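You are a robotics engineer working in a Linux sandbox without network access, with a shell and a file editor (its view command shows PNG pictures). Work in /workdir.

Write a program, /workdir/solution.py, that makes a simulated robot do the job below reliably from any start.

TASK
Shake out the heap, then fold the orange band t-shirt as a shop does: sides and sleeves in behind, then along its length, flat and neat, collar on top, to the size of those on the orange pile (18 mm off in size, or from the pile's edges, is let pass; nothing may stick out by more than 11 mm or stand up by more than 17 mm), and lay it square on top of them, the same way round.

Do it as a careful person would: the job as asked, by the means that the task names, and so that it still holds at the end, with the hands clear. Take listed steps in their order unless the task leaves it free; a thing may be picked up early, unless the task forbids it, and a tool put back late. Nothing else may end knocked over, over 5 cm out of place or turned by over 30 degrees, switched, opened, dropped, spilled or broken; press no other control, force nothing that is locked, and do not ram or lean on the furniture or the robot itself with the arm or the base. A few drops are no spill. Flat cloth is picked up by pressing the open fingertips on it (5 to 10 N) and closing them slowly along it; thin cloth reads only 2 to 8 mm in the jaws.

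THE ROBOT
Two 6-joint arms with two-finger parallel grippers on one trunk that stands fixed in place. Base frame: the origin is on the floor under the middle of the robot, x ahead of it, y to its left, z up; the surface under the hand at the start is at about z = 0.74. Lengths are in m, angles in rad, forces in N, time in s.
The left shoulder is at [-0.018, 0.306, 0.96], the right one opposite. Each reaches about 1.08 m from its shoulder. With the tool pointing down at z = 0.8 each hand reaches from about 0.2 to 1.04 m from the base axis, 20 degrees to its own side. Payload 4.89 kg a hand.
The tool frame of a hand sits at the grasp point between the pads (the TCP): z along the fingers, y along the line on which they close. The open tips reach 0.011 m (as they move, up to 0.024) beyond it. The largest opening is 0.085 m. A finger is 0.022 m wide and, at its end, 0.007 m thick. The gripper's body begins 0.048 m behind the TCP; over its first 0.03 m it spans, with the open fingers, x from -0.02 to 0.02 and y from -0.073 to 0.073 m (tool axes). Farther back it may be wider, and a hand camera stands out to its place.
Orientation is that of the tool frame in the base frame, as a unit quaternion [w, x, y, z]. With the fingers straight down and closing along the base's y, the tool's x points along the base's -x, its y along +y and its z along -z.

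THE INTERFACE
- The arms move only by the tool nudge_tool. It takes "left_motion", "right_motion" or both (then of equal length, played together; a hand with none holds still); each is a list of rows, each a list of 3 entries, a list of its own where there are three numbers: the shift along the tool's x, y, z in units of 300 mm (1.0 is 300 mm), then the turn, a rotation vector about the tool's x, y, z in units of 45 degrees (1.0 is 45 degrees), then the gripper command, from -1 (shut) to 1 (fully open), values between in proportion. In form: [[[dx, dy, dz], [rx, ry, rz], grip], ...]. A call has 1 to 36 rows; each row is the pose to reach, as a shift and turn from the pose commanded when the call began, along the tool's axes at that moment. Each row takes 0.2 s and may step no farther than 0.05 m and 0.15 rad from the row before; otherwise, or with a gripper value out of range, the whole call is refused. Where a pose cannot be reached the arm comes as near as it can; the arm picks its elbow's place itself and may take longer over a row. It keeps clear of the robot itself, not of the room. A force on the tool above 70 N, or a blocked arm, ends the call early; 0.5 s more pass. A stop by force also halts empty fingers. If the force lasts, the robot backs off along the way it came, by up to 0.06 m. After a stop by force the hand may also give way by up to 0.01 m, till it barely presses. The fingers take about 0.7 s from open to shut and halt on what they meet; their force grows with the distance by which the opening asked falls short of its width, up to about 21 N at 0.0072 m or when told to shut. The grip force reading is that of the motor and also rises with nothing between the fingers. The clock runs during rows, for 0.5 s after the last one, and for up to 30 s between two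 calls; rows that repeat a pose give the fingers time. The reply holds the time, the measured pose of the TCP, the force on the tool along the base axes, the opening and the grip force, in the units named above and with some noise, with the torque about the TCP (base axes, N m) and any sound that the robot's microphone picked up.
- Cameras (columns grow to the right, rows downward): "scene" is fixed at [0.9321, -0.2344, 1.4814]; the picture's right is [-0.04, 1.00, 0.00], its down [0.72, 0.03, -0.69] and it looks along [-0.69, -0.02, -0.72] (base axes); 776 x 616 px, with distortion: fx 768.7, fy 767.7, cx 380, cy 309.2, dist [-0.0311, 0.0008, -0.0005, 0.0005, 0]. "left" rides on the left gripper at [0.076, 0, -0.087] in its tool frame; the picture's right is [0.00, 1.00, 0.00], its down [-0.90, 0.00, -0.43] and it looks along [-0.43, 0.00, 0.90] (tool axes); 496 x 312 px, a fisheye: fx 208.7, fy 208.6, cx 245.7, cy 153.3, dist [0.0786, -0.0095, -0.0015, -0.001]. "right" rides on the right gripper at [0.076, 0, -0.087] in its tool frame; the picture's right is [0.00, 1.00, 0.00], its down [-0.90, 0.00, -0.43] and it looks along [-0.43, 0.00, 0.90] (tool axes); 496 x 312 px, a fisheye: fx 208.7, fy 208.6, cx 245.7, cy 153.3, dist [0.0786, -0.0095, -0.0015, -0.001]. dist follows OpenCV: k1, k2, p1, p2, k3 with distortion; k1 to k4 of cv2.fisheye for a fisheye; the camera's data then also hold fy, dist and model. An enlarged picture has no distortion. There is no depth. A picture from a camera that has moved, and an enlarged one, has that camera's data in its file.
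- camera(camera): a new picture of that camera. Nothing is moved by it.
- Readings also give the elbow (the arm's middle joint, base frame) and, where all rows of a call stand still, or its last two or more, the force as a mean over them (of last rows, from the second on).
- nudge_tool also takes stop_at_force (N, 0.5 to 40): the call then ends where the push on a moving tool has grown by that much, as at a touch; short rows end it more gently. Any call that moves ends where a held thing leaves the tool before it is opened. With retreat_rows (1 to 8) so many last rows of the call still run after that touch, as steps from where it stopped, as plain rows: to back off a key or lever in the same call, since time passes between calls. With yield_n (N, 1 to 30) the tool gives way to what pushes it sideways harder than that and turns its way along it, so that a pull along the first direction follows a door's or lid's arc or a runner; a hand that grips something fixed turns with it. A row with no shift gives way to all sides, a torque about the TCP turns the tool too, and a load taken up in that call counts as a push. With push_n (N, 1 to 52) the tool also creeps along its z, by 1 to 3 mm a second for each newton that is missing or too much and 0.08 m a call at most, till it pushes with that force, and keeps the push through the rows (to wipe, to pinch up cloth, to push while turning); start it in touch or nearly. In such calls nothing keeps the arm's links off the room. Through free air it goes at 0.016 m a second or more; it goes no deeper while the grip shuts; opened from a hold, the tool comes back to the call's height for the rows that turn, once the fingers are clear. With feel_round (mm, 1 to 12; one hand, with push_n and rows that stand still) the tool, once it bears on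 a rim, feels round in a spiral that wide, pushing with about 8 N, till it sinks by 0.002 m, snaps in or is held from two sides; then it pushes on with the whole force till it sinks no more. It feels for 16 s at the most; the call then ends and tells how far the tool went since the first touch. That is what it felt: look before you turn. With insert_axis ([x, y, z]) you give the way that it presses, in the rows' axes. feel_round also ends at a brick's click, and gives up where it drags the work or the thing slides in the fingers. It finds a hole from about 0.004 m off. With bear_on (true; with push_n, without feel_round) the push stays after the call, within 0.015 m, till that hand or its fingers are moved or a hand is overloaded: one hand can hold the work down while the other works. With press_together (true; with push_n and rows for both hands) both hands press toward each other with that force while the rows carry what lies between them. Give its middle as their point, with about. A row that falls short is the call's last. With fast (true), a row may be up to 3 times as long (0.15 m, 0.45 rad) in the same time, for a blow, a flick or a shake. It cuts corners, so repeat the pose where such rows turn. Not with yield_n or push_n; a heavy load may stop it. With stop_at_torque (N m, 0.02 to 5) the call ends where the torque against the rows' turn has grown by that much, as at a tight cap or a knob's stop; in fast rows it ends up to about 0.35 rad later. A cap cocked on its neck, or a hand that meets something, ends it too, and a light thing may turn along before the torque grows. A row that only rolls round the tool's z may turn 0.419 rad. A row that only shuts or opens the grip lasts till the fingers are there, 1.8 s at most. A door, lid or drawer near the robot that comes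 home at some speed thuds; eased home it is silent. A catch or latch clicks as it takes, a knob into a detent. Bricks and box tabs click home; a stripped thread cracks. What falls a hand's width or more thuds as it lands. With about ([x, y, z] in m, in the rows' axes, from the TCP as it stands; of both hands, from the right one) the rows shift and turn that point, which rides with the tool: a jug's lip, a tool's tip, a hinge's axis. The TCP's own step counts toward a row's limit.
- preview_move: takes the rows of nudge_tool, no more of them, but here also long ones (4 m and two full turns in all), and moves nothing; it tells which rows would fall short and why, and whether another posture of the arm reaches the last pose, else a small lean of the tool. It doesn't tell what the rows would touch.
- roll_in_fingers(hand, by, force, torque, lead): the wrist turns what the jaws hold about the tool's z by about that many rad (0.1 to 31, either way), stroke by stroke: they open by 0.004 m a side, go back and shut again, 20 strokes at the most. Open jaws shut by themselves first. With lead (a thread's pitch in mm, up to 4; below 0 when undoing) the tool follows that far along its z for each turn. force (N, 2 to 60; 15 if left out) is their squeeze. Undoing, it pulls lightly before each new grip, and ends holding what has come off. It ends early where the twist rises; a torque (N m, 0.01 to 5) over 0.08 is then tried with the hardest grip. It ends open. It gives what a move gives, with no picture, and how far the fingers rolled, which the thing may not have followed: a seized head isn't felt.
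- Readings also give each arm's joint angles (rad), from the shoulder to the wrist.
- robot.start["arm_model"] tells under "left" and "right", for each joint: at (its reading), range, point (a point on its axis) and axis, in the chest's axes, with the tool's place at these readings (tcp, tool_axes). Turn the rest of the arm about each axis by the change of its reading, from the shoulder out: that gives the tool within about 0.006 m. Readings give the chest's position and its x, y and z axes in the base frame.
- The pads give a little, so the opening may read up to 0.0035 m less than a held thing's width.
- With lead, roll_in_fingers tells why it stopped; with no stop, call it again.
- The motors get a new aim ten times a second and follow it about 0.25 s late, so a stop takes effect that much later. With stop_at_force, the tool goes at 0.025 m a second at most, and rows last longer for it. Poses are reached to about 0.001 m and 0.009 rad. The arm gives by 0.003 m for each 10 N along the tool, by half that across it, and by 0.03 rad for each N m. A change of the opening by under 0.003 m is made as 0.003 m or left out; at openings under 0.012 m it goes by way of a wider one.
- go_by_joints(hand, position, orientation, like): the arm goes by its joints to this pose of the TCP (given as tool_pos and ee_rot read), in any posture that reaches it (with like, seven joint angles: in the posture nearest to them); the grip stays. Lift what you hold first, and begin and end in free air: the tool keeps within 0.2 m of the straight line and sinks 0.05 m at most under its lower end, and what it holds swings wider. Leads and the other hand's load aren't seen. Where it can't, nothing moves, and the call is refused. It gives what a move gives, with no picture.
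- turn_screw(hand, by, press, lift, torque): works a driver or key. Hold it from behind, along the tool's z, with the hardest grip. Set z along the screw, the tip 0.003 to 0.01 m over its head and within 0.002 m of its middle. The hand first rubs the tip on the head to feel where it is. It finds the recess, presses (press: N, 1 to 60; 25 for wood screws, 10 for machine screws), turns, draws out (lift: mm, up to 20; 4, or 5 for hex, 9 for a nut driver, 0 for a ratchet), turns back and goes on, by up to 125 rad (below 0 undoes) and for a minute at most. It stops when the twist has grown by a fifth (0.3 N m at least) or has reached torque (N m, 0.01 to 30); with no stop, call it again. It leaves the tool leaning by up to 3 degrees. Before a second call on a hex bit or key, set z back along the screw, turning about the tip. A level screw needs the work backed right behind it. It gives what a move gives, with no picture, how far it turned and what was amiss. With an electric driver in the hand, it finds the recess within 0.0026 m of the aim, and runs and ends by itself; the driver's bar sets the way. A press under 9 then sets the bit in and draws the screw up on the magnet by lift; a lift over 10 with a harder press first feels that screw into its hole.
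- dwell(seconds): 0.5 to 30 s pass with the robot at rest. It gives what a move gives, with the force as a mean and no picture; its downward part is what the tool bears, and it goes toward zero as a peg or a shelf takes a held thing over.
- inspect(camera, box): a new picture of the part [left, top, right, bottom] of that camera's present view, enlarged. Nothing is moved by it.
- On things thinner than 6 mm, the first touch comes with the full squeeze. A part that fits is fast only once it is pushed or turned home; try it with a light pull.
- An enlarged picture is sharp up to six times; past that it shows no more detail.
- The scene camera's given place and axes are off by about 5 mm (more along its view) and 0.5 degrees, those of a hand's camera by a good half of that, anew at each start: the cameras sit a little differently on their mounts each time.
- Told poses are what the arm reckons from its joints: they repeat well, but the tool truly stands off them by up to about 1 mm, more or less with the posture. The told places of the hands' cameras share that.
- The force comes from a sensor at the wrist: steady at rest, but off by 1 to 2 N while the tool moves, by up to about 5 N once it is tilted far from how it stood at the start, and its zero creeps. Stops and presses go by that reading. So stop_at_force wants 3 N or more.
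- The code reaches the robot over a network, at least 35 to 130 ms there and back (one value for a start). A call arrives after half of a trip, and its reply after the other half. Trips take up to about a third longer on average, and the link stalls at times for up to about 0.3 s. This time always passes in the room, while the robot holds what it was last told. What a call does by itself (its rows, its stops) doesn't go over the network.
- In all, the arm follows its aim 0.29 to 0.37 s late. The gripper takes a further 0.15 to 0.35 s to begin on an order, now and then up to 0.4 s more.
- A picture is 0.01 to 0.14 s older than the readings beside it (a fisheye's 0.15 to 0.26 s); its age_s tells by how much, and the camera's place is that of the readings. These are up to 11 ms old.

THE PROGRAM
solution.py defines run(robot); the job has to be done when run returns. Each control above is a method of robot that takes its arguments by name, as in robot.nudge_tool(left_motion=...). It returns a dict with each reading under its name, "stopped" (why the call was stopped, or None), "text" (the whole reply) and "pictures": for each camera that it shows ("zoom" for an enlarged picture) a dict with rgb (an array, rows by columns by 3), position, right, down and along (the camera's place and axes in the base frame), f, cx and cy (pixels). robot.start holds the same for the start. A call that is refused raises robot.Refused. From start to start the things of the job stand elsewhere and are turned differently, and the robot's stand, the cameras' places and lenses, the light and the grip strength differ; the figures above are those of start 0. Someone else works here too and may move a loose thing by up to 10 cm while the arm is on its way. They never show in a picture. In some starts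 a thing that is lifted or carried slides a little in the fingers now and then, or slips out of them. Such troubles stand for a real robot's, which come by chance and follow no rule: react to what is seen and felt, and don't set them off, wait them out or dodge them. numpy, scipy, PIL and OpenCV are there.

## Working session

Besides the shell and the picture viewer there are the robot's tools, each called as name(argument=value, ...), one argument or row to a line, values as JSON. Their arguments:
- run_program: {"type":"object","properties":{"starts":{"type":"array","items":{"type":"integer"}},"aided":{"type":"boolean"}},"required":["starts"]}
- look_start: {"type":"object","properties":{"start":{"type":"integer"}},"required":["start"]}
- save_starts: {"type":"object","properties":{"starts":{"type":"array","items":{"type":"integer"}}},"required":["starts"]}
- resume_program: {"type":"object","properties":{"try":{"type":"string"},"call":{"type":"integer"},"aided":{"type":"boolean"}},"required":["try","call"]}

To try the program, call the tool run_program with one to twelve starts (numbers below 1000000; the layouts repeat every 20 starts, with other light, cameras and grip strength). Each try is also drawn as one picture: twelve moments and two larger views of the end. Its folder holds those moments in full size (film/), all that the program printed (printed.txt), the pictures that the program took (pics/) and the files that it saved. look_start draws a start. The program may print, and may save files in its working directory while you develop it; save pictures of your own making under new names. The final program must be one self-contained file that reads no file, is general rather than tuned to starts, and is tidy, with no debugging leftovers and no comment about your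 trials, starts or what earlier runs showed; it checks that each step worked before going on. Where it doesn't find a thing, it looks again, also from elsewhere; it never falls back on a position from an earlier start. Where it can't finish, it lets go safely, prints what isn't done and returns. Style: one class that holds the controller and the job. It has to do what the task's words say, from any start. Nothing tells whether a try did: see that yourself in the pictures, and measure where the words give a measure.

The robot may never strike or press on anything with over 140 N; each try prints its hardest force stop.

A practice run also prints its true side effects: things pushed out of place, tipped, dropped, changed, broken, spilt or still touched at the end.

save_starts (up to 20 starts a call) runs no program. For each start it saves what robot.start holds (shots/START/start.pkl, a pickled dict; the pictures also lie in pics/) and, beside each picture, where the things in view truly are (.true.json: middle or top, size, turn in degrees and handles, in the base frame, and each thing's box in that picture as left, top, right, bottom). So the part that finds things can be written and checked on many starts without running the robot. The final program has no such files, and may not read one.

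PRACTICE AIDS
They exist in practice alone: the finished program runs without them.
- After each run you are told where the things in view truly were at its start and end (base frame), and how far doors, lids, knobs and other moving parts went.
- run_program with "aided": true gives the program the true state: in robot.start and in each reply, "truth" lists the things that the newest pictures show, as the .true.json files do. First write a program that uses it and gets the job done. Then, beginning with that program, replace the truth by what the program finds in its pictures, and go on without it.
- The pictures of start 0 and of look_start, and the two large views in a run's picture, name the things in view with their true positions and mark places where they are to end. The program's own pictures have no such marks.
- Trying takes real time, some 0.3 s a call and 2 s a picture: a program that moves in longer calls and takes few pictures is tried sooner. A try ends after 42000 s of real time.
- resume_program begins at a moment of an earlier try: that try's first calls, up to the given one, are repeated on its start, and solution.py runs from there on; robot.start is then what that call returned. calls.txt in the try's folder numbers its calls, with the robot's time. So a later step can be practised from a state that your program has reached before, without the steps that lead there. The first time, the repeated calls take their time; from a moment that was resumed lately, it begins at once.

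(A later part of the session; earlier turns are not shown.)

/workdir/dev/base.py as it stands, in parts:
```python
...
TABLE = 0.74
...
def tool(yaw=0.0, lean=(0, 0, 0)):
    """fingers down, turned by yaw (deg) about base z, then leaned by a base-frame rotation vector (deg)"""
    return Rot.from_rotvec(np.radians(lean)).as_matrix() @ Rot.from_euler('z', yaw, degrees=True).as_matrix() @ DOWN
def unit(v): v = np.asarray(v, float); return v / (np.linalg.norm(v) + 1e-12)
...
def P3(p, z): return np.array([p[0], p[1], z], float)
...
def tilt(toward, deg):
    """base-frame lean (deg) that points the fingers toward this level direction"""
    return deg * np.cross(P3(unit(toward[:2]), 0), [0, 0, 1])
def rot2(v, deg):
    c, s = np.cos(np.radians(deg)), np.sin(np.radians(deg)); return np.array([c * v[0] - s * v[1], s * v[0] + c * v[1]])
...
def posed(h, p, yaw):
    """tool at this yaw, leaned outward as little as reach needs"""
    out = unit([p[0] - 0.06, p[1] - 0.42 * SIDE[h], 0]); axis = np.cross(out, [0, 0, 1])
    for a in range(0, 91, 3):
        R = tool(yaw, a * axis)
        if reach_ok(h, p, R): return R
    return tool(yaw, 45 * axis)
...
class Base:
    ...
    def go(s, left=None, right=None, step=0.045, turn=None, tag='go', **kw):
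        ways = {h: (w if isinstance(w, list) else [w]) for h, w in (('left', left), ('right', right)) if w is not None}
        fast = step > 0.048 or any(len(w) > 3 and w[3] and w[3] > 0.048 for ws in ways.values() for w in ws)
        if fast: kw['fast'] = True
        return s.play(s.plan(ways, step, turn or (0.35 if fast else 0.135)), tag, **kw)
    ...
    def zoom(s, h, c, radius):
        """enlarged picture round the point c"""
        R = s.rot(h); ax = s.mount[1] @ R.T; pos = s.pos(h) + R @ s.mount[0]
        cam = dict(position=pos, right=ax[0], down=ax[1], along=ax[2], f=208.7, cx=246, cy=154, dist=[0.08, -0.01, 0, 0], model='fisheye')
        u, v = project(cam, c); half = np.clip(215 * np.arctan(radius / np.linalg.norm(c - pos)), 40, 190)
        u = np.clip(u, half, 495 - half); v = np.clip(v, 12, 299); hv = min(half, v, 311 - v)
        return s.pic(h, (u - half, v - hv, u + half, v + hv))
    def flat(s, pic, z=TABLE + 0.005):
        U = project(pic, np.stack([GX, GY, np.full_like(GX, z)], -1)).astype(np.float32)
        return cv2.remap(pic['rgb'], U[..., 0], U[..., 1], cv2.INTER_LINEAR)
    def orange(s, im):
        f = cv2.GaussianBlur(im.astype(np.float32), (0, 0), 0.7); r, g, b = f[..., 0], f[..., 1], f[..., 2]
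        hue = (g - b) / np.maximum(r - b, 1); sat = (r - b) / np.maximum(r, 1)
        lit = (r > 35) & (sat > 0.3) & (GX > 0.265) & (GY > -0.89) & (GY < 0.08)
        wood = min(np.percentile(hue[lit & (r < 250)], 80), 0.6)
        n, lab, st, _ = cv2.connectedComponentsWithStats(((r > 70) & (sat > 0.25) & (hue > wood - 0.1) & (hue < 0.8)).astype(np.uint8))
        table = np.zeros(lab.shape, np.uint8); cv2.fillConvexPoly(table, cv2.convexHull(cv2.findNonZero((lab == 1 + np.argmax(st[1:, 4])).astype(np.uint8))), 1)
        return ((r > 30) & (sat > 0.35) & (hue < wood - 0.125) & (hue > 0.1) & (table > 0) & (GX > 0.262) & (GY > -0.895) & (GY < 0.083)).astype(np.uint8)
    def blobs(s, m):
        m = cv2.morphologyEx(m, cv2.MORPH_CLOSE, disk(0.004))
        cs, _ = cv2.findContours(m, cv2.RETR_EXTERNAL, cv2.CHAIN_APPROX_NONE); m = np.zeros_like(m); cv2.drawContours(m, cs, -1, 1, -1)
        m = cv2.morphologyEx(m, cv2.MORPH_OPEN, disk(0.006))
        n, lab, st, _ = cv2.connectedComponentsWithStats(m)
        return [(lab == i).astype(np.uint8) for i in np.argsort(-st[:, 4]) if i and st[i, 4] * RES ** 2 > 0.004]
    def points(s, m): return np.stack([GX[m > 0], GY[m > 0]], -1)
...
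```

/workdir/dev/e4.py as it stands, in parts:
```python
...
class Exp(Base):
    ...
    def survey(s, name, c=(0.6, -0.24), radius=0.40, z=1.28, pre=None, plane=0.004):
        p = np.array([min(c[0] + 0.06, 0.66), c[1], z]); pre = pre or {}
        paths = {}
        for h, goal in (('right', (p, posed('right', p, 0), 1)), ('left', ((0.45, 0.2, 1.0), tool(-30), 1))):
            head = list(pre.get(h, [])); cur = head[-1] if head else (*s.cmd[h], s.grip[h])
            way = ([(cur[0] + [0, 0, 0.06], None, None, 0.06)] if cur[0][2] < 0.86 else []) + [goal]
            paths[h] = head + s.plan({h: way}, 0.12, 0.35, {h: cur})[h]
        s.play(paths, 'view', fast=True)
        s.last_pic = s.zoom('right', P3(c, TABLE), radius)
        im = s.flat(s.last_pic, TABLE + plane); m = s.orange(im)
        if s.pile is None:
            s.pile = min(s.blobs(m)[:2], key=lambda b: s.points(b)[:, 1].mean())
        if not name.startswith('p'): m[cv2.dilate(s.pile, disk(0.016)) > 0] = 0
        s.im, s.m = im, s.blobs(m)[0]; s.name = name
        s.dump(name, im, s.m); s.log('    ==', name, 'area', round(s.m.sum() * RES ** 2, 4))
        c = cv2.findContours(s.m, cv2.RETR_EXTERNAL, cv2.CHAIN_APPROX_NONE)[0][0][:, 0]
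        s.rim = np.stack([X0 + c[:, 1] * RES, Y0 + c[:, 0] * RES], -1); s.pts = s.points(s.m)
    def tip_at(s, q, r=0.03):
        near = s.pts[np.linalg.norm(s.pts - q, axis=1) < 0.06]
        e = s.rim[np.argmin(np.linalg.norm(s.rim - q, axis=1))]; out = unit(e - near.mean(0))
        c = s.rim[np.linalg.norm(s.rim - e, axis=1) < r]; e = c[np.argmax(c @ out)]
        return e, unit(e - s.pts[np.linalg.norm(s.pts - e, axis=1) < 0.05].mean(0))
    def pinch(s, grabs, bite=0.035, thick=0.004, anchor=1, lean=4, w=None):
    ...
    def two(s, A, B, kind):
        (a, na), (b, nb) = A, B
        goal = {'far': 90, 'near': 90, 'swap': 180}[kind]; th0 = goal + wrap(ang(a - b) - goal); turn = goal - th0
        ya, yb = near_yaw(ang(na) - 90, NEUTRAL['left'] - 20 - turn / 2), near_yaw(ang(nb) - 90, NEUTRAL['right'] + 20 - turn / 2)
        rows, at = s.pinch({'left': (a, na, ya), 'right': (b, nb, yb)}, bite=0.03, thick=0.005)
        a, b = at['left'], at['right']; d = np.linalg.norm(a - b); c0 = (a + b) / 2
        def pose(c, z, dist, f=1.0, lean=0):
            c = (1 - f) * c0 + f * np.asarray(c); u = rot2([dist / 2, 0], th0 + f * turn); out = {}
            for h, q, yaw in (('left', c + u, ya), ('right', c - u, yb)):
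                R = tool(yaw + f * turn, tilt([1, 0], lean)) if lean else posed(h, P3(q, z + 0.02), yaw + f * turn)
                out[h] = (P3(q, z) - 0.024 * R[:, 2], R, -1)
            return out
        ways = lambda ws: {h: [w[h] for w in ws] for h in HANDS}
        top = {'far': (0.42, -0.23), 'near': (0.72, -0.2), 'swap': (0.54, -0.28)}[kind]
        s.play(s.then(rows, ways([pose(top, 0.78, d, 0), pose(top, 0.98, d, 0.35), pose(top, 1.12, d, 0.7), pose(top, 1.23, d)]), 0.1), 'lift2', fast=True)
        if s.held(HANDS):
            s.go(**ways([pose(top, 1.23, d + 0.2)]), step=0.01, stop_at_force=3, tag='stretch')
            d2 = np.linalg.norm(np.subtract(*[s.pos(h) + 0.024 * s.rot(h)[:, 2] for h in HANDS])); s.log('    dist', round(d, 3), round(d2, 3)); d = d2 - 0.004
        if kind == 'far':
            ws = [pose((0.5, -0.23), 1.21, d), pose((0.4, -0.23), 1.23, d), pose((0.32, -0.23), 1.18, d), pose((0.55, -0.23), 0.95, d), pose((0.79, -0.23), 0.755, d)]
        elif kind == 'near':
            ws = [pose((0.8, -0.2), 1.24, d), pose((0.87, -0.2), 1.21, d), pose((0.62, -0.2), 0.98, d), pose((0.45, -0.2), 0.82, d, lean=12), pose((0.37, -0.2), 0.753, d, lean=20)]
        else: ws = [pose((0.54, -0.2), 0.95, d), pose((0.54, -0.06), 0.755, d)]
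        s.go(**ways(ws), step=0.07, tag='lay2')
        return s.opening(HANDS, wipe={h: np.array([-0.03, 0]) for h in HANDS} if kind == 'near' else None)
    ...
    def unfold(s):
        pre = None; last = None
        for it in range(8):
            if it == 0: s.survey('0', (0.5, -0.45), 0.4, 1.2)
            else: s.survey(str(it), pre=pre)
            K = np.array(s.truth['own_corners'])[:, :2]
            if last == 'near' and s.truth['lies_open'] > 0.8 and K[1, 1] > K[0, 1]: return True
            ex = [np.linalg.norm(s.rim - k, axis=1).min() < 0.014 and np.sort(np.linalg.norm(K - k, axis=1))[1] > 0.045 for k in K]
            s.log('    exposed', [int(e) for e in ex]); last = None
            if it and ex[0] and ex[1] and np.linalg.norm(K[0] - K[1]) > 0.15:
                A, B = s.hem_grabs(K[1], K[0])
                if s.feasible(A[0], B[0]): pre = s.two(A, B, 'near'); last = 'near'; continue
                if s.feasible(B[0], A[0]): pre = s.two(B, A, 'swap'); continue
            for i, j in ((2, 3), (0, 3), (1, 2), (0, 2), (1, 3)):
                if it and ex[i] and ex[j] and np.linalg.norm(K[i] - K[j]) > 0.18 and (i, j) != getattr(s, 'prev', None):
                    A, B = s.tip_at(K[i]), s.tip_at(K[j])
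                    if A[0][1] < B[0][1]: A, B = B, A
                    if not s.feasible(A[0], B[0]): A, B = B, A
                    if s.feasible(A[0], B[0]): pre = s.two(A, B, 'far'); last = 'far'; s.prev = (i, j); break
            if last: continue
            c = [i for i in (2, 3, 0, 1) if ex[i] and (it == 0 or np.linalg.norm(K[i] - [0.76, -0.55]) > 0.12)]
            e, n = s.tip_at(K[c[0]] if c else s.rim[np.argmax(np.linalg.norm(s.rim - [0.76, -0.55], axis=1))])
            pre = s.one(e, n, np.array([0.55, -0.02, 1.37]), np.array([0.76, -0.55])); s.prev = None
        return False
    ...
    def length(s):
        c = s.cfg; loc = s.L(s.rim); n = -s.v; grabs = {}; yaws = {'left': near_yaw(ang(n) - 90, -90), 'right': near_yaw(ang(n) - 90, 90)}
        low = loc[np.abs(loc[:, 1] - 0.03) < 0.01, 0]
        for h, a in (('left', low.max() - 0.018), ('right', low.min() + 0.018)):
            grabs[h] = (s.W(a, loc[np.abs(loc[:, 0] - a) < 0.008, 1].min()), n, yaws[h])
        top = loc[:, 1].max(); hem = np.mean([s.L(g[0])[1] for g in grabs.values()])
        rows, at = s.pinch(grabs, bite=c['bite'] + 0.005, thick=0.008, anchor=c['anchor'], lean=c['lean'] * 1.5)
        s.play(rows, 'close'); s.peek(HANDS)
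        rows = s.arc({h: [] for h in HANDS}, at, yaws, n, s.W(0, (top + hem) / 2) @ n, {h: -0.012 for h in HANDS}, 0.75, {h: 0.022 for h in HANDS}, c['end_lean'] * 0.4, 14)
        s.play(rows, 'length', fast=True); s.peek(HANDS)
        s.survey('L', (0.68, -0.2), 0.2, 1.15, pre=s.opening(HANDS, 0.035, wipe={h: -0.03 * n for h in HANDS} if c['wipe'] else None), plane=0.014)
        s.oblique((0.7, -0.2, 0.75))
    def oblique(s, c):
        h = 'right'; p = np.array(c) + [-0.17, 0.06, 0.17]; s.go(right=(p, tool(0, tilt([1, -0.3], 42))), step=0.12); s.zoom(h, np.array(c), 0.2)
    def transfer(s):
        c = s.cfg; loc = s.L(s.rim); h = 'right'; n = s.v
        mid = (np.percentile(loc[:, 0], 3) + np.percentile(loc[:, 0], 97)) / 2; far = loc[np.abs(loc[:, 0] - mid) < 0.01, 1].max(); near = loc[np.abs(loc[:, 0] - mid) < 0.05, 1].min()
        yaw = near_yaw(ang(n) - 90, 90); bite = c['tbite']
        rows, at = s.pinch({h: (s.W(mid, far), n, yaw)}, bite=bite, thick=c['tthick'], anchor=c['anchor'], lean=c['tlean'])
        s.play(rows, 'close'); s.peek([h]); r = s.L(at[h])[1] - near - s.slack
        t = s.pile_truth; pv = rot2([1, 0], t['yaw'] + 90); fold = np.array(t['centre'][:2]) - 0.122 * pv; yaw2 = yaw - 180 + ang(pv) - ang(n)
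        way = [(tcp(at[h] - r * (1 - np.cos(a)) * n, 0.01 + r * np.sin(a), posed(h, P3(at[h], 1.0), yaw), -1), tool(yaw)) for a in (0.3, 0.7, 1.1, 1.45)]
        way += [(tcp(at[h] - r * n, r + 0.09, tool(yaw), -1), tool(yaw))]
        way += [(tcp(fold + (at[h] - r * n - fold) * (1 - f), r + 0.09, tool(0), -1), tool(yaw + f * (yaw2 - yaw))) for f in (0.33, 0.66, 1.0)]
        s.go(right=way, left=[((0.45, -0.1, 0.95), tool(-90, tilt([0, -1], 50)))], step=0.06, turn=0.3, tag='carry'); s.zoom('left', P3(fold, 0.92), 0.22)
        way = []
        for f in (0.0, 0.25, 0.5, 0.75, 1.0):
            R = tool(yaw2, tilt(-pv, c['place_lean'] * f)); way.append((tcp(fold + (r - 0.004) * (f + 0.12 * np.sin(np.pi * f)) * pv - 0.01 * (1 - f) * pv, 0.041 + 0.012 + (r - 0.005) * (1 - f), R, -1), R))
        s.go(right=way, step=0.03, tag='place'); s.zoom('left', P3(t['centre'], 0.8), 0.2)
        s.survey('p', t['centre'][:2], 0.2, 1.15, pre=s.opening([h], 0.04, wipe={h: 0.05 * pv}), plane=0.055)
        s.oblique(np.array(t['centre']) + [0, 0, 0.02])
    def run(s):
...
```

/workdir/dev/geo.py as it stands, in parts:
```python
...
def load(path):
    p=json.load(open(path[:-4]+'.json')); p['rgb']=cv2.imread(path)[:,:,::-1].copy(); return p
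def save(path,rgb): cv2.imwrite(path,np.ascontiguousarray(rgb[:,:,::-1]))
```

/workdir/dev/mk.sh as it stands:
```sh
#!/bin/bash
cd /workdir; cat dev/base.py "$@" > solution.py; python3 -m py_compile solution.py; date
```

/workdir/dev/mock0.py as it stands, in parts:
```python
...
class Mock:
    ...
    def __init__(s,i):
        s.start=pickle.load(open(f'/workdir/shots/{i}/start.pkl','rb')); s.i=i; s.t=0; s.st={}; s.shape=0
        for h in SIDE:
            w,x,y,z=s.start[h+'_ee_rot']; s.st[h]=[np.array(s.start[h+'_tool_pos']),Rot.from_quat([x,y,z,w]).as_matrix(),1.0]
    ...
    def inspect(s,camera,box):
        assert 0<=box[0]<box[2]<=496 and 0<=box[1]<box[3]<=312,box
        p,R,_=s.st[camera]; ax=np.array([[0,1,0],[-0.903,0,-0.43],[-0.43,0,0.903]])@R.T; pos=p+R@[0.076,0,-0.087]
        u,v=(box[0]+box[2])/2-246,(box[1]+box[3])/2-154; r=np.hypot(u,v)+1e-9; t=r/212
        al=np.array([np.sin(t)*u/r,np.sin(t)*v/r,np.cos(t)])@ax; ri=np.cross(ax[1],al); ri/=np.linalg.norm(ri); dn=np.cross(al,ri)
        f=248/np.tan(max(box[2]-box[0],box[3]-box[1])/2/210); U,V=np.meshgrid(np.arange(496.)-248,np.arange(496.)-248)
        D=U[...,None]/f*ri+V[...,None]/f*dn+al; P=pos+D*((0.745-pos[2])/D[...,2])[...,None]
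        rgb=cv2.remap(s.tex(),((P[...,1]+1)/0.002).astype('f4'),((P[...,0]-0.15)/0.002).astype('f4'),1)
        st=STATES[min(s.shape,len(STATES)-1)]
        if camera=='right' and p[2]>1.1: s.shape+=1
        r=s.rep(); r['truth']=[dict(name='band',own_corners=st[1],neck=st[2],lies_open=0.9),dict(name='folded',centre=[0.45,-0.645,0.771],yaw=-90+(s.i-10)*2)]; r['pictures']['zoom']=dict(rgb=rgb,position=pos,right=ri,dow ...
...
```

```bash
cd /workdir/dev; cat > t2.py <<'E'
import sys,glob; sys.path.insert(0,'/workdir/dev')
exec(open('/workdir/dev/base.py').read())
from geo import load
b=Base.__new__(Base); ims=[]
for k in range(100,112):
    f=sorted(glob.glob(f'/workdir/runs/004_start{k}/pics/*zoom.png'))[0]; p=load(f); im=b.flat(p); m=b.orange(im); bl=b.blobs(m)
    im=im.copy()
    for i,x in enumerate(bl): cv2.drawContours(im,cv2.findContours(x,cv2.RETR_EXTERNAL,cv2.CHAIN_APPROX_NONE)[0],-1,[(0,255,0),(0,0,255),(255,0,255)][min(i,2)],2)
    ims.append(cv2.resize(im,None,fx=0.5,fy=0.5,interpolation=cv2.INTER_AREA))
save('/workdir/dev/o.png',np.vstack([np.hstack(ims[i:i+4]) for i in range(0,12,4)]))
E
python3 t2.py
```

```text
(no output)
```

View /workdir/dev/o.png

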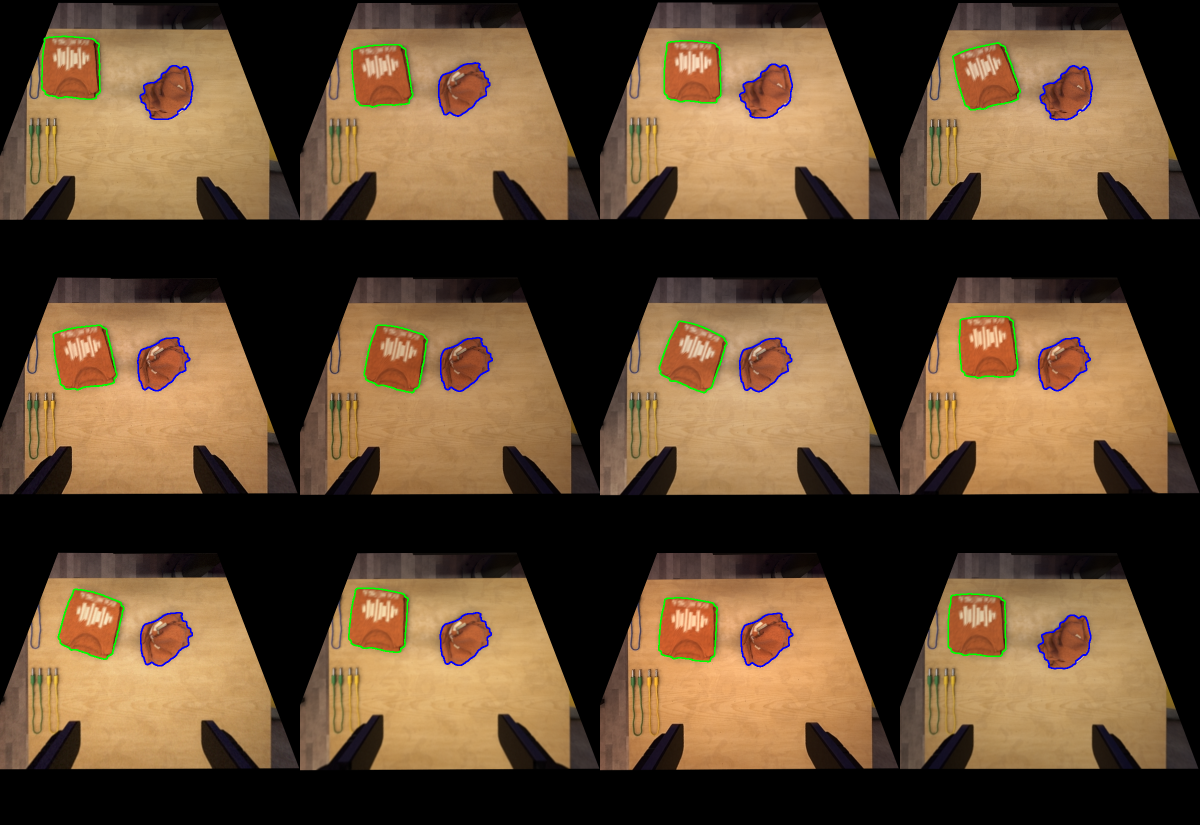

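```bash
cd /workdir/dev; python3 - <<'E'
s=open('e4.py').read()
s=s.replace("""def pose(c, z, dist, f=1.0, lean=0):
            c = (1 - f) * c0 + f * np.asarray(c); u = rot2([dist / 2, 0], th0 + f * turn); out = {}""","""def pose(c, z, dist, f=1.0, lean=0, more=0):
            c = (1 - f) * c0 + f * np.asarray(c); u = rot2([dist / 2, 0], th0 + f * turn + more); out = {}""")
s=s.replace("R = tool(yaw + f * turn, tilt([1, 0], lean)) if lean else posed(h, P3(q, z + 0.02), yaw + f * turn)","R = tool(yaw + f * turn, tilt([1, 0], lean)) if lean else posed(h, P3(q, z + 0.02), yaw + f * turn + more)")
s=s.replace("'swap': 180}","'swap': 160}").replace("'swap': (0.54, -0.28)}","'swap': (0.55, -0.27)}")
s=s.replace("else: ws = [pose((0.54, -0.2), 0.95, d), pose((0.54, -0.06), 0.755, d)]","else: ws = [pose((0.55, -0.22), 0.98, d, more=10), pose((0.55, -0.05), 0.755, d, more=20)]")
s=s.replace("pose((0.45, -0.2), 0.82, d, lean=12), pose((0.37, -0.2), 0.753, d, lean=20)]","pose((0.45, -0.2), 0.82, d, lean=6), pose((0.37, -0.2), 0.753, d, lean=10)]")
s=s.replace("""    def oblique(s, c):
        h = 'right'; p = np.array(c) + [-0.17, 0.06, 0.17]; s.go(right=(p, tool(0, tilt([1, -0.3], 42))), step=0.12); s.zoom(h, np.array(c), 0.2)""","""    def oblique(s, c, d=(1, -0.3)):
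        h = 'right'; d = unit(d); p = np.array(c) + P3(-0.18 * d, 0.17); s.go(right=(p, tool(0, tilt(d, 42))), step=0.12); s.zoom(h, np.array(c), 0.2)""")
s=s.replace("s.oblique(np.array(t['centre']) + [0, 0, 0.02])","s.oblique(np.array(t['centre']) + [0, 0, 0.02], (-0.5, -1))")
s=s.replace("c['end_lean'] * 0.4, 14)","c['end_lean'] * 0.0, 14)")
open('e4.py','w').write(s)
E
./mk.sh dev/e4.py; python3 mock0.py 200 207 209 210
```

```text
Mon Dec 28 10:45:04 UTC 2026
200 t 110.8 ["#24 [1s] t=58.4 view(15) ['right row 6 out of reach [ 0.34 -0.36  0.78] [-0.36  0.04  2.88  3.09  1.51 -1.92]']\n", "#28 [1s] t=61.6 down(9) ['reach: clearance 0.026 row 5']\n"]
207 t 108.2 ["#24 [1s] t=58.2 view(14) ['right row 6 out of reach [ 0.34 -0.36  0.78] [-0.36  0.04  2.88  3.09  1.51 -1.92]']\n", "#28 [1s] t=61.4 down(9) ['reach: clearance 0.023 row 5']\n"]
209 t 110.2 ["#24 [1s] t=58.4 view(15) ['right row 6 out of reach [ 0.34 -0.36  0.78] [-0.36  0.04  2.88  3.09  1.51 -1.92]']\n", "#28 [1s] t=61.6 down(9) ['reach: clearance 0.028 row 5']\n"]
210 t 109.8 ["#24 [1s] t=58.4 view(14) ['right row 6 out of reach [ 0.34 -0.36  0.78] [-0.36  0.04  2.88  3.09  1.51 -1.92]']\n", "#28 [1s] t=61.6 down(9) ['reach: clearance 0.022 row 5']\n"]
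```

```bash
cd /workdir/dev; python3 - <<'E'
s=open('e4.py').read()
s=s.replace("""s.pts = s.points(s.m)
    def tip_at""","""s.pts = s.points(s.m)
        if name != '0':
            lo, hi = s.pts.min(0), s.pts.max(0); k = np.where(hi - lo > 0.27, 2, 1); rad = max((hi - lo) / k) / 2 + 0.04
            for i in range(k[0]):
                for j in range(k[1]): s.zoom('right', P3(lo + (hi - lo) * (np.array([i, j]) + 0.5) / k, TABLE), rad)
    def tip_at""")
s=s.replace("for it in range(8):","for it in range(8):\n            if s.last['time'] > 100: break")
open('e4.py','w').write(s)
s=open('mock0.py').read()
s=s.replace("if camera=='right' and p[2]>1.1: s.shape+=1","if camera=='right' and p[2]>1.1 and s.t!=getattr(s,'tl',-1): s.shape+=1\n        s.tl=s.t")
open('mock0.py','w').write(s)
E
./mk.sh dev/e4.py; python3 mock0.py 200 207
```

```text
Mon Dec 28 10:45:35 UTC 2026/workdir/solution.py:178: RuntimeWarning: Mean of empty slice.
  e = s.rim[np.argmin(np.linalg.norm(s.rim - q, axis=1))]; out = unit(e - near.mean(0))
numpy/_core/_methods.py:136: RuntimeWarning: invalid value encountered in divide
  ret = um.true_divide(
Traceback (most recent call last):
  File "/workdir/dev/mock0.py", line 66, in <module>
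    r=Mock(k%20); m.run(r); L=open('log.txt').readlines(); print(k,'t',round(r.t,1),[' '.join(L[i-1].split()[:4])+l[5:130] for i,l in enumerate(L) if 'reach' in l])
                  ~~~~~^^^
  File "/workdir/solution.py", line 360, in run
    Exp(robot).run()
    ~~~~~~~~~~~~~~^^
  File "/workdir/solution.py", line 357, in run
    s.side(-1, 'R'); s.side(1, 'Lf'); s.length(); s.transfer()
                     ~~~~~~^^^^^^^^^
  File "/workdir/solution.py", line 318, in side
    loc = s.L(s.rim); s.log('    edge', [round(float((sg * loc[np.abs(loc[:, 1] - b) < 0.01, 0]).max()), 3) for b in (0.02, 0.1, 0.2, 0.3, 0.4)])
                                                     ~~~~~~~~~~~~~~~~~~~~~~~~~~~~~~~~~~~~~~~~~~~~~~~^^
ValueError: zero-size array to reduction operation maximum which has no identity
```

```bash
cd /workdir/dev; python3 - <<'E'
s=open('mock0.py').read()
s=s.replace("""        if camera=='right' and p[2]>1.1 and s.t!=getattr(s,'tl',-1): s.shape+=1
        s.tl=s.t
""","")
s=s.replace("""        p,R,_=s.st[camera]; ax=""","""        if camera=='right' and s.st[camera][0][2]>1.1 and s.t!=getattr(s,'tl',-1): s.shape+=1; s.tl=s.t
        p,R,_=s.st[camera]; ax=""").replace("s.shape=0","s.shape=-1")
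open('mock0.py','w').write(s)
s=open('e4.py').read()
s=s.replace("< 0.01, 0]).max()), 3) for b","< 0.01, 0]).max(initial=-1)), 3) for b")
open('e4.py','w').write(s)
E
./mk.sh dev/e4.py; python3 mock0.py 200 207
```

```text
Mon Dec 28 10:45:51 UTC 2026
200 t 110.8 ["#34 [1s] t=58.4 view(15) ['right row 6 out of reach [ 0.34 -0.36  0.78] [-0.36  0.04  2.88  3.09  1.51 -1.92]']\n", "#46 [2s] t=61.6 down(9) ['reach: clearance 0.026 row 5']\n"]
207 t 108.2 ["#34 [1s] t=58.2 view(14) ['right row 6 out of reach [ 0.34 -0.36  0.78] [-0.36  0.04  2.88  3.09  1.51 -1.92]']\n", "#46 [2s] t=61.4 down(9) ['reach: clearance 0.023 row 5']\n"]
```

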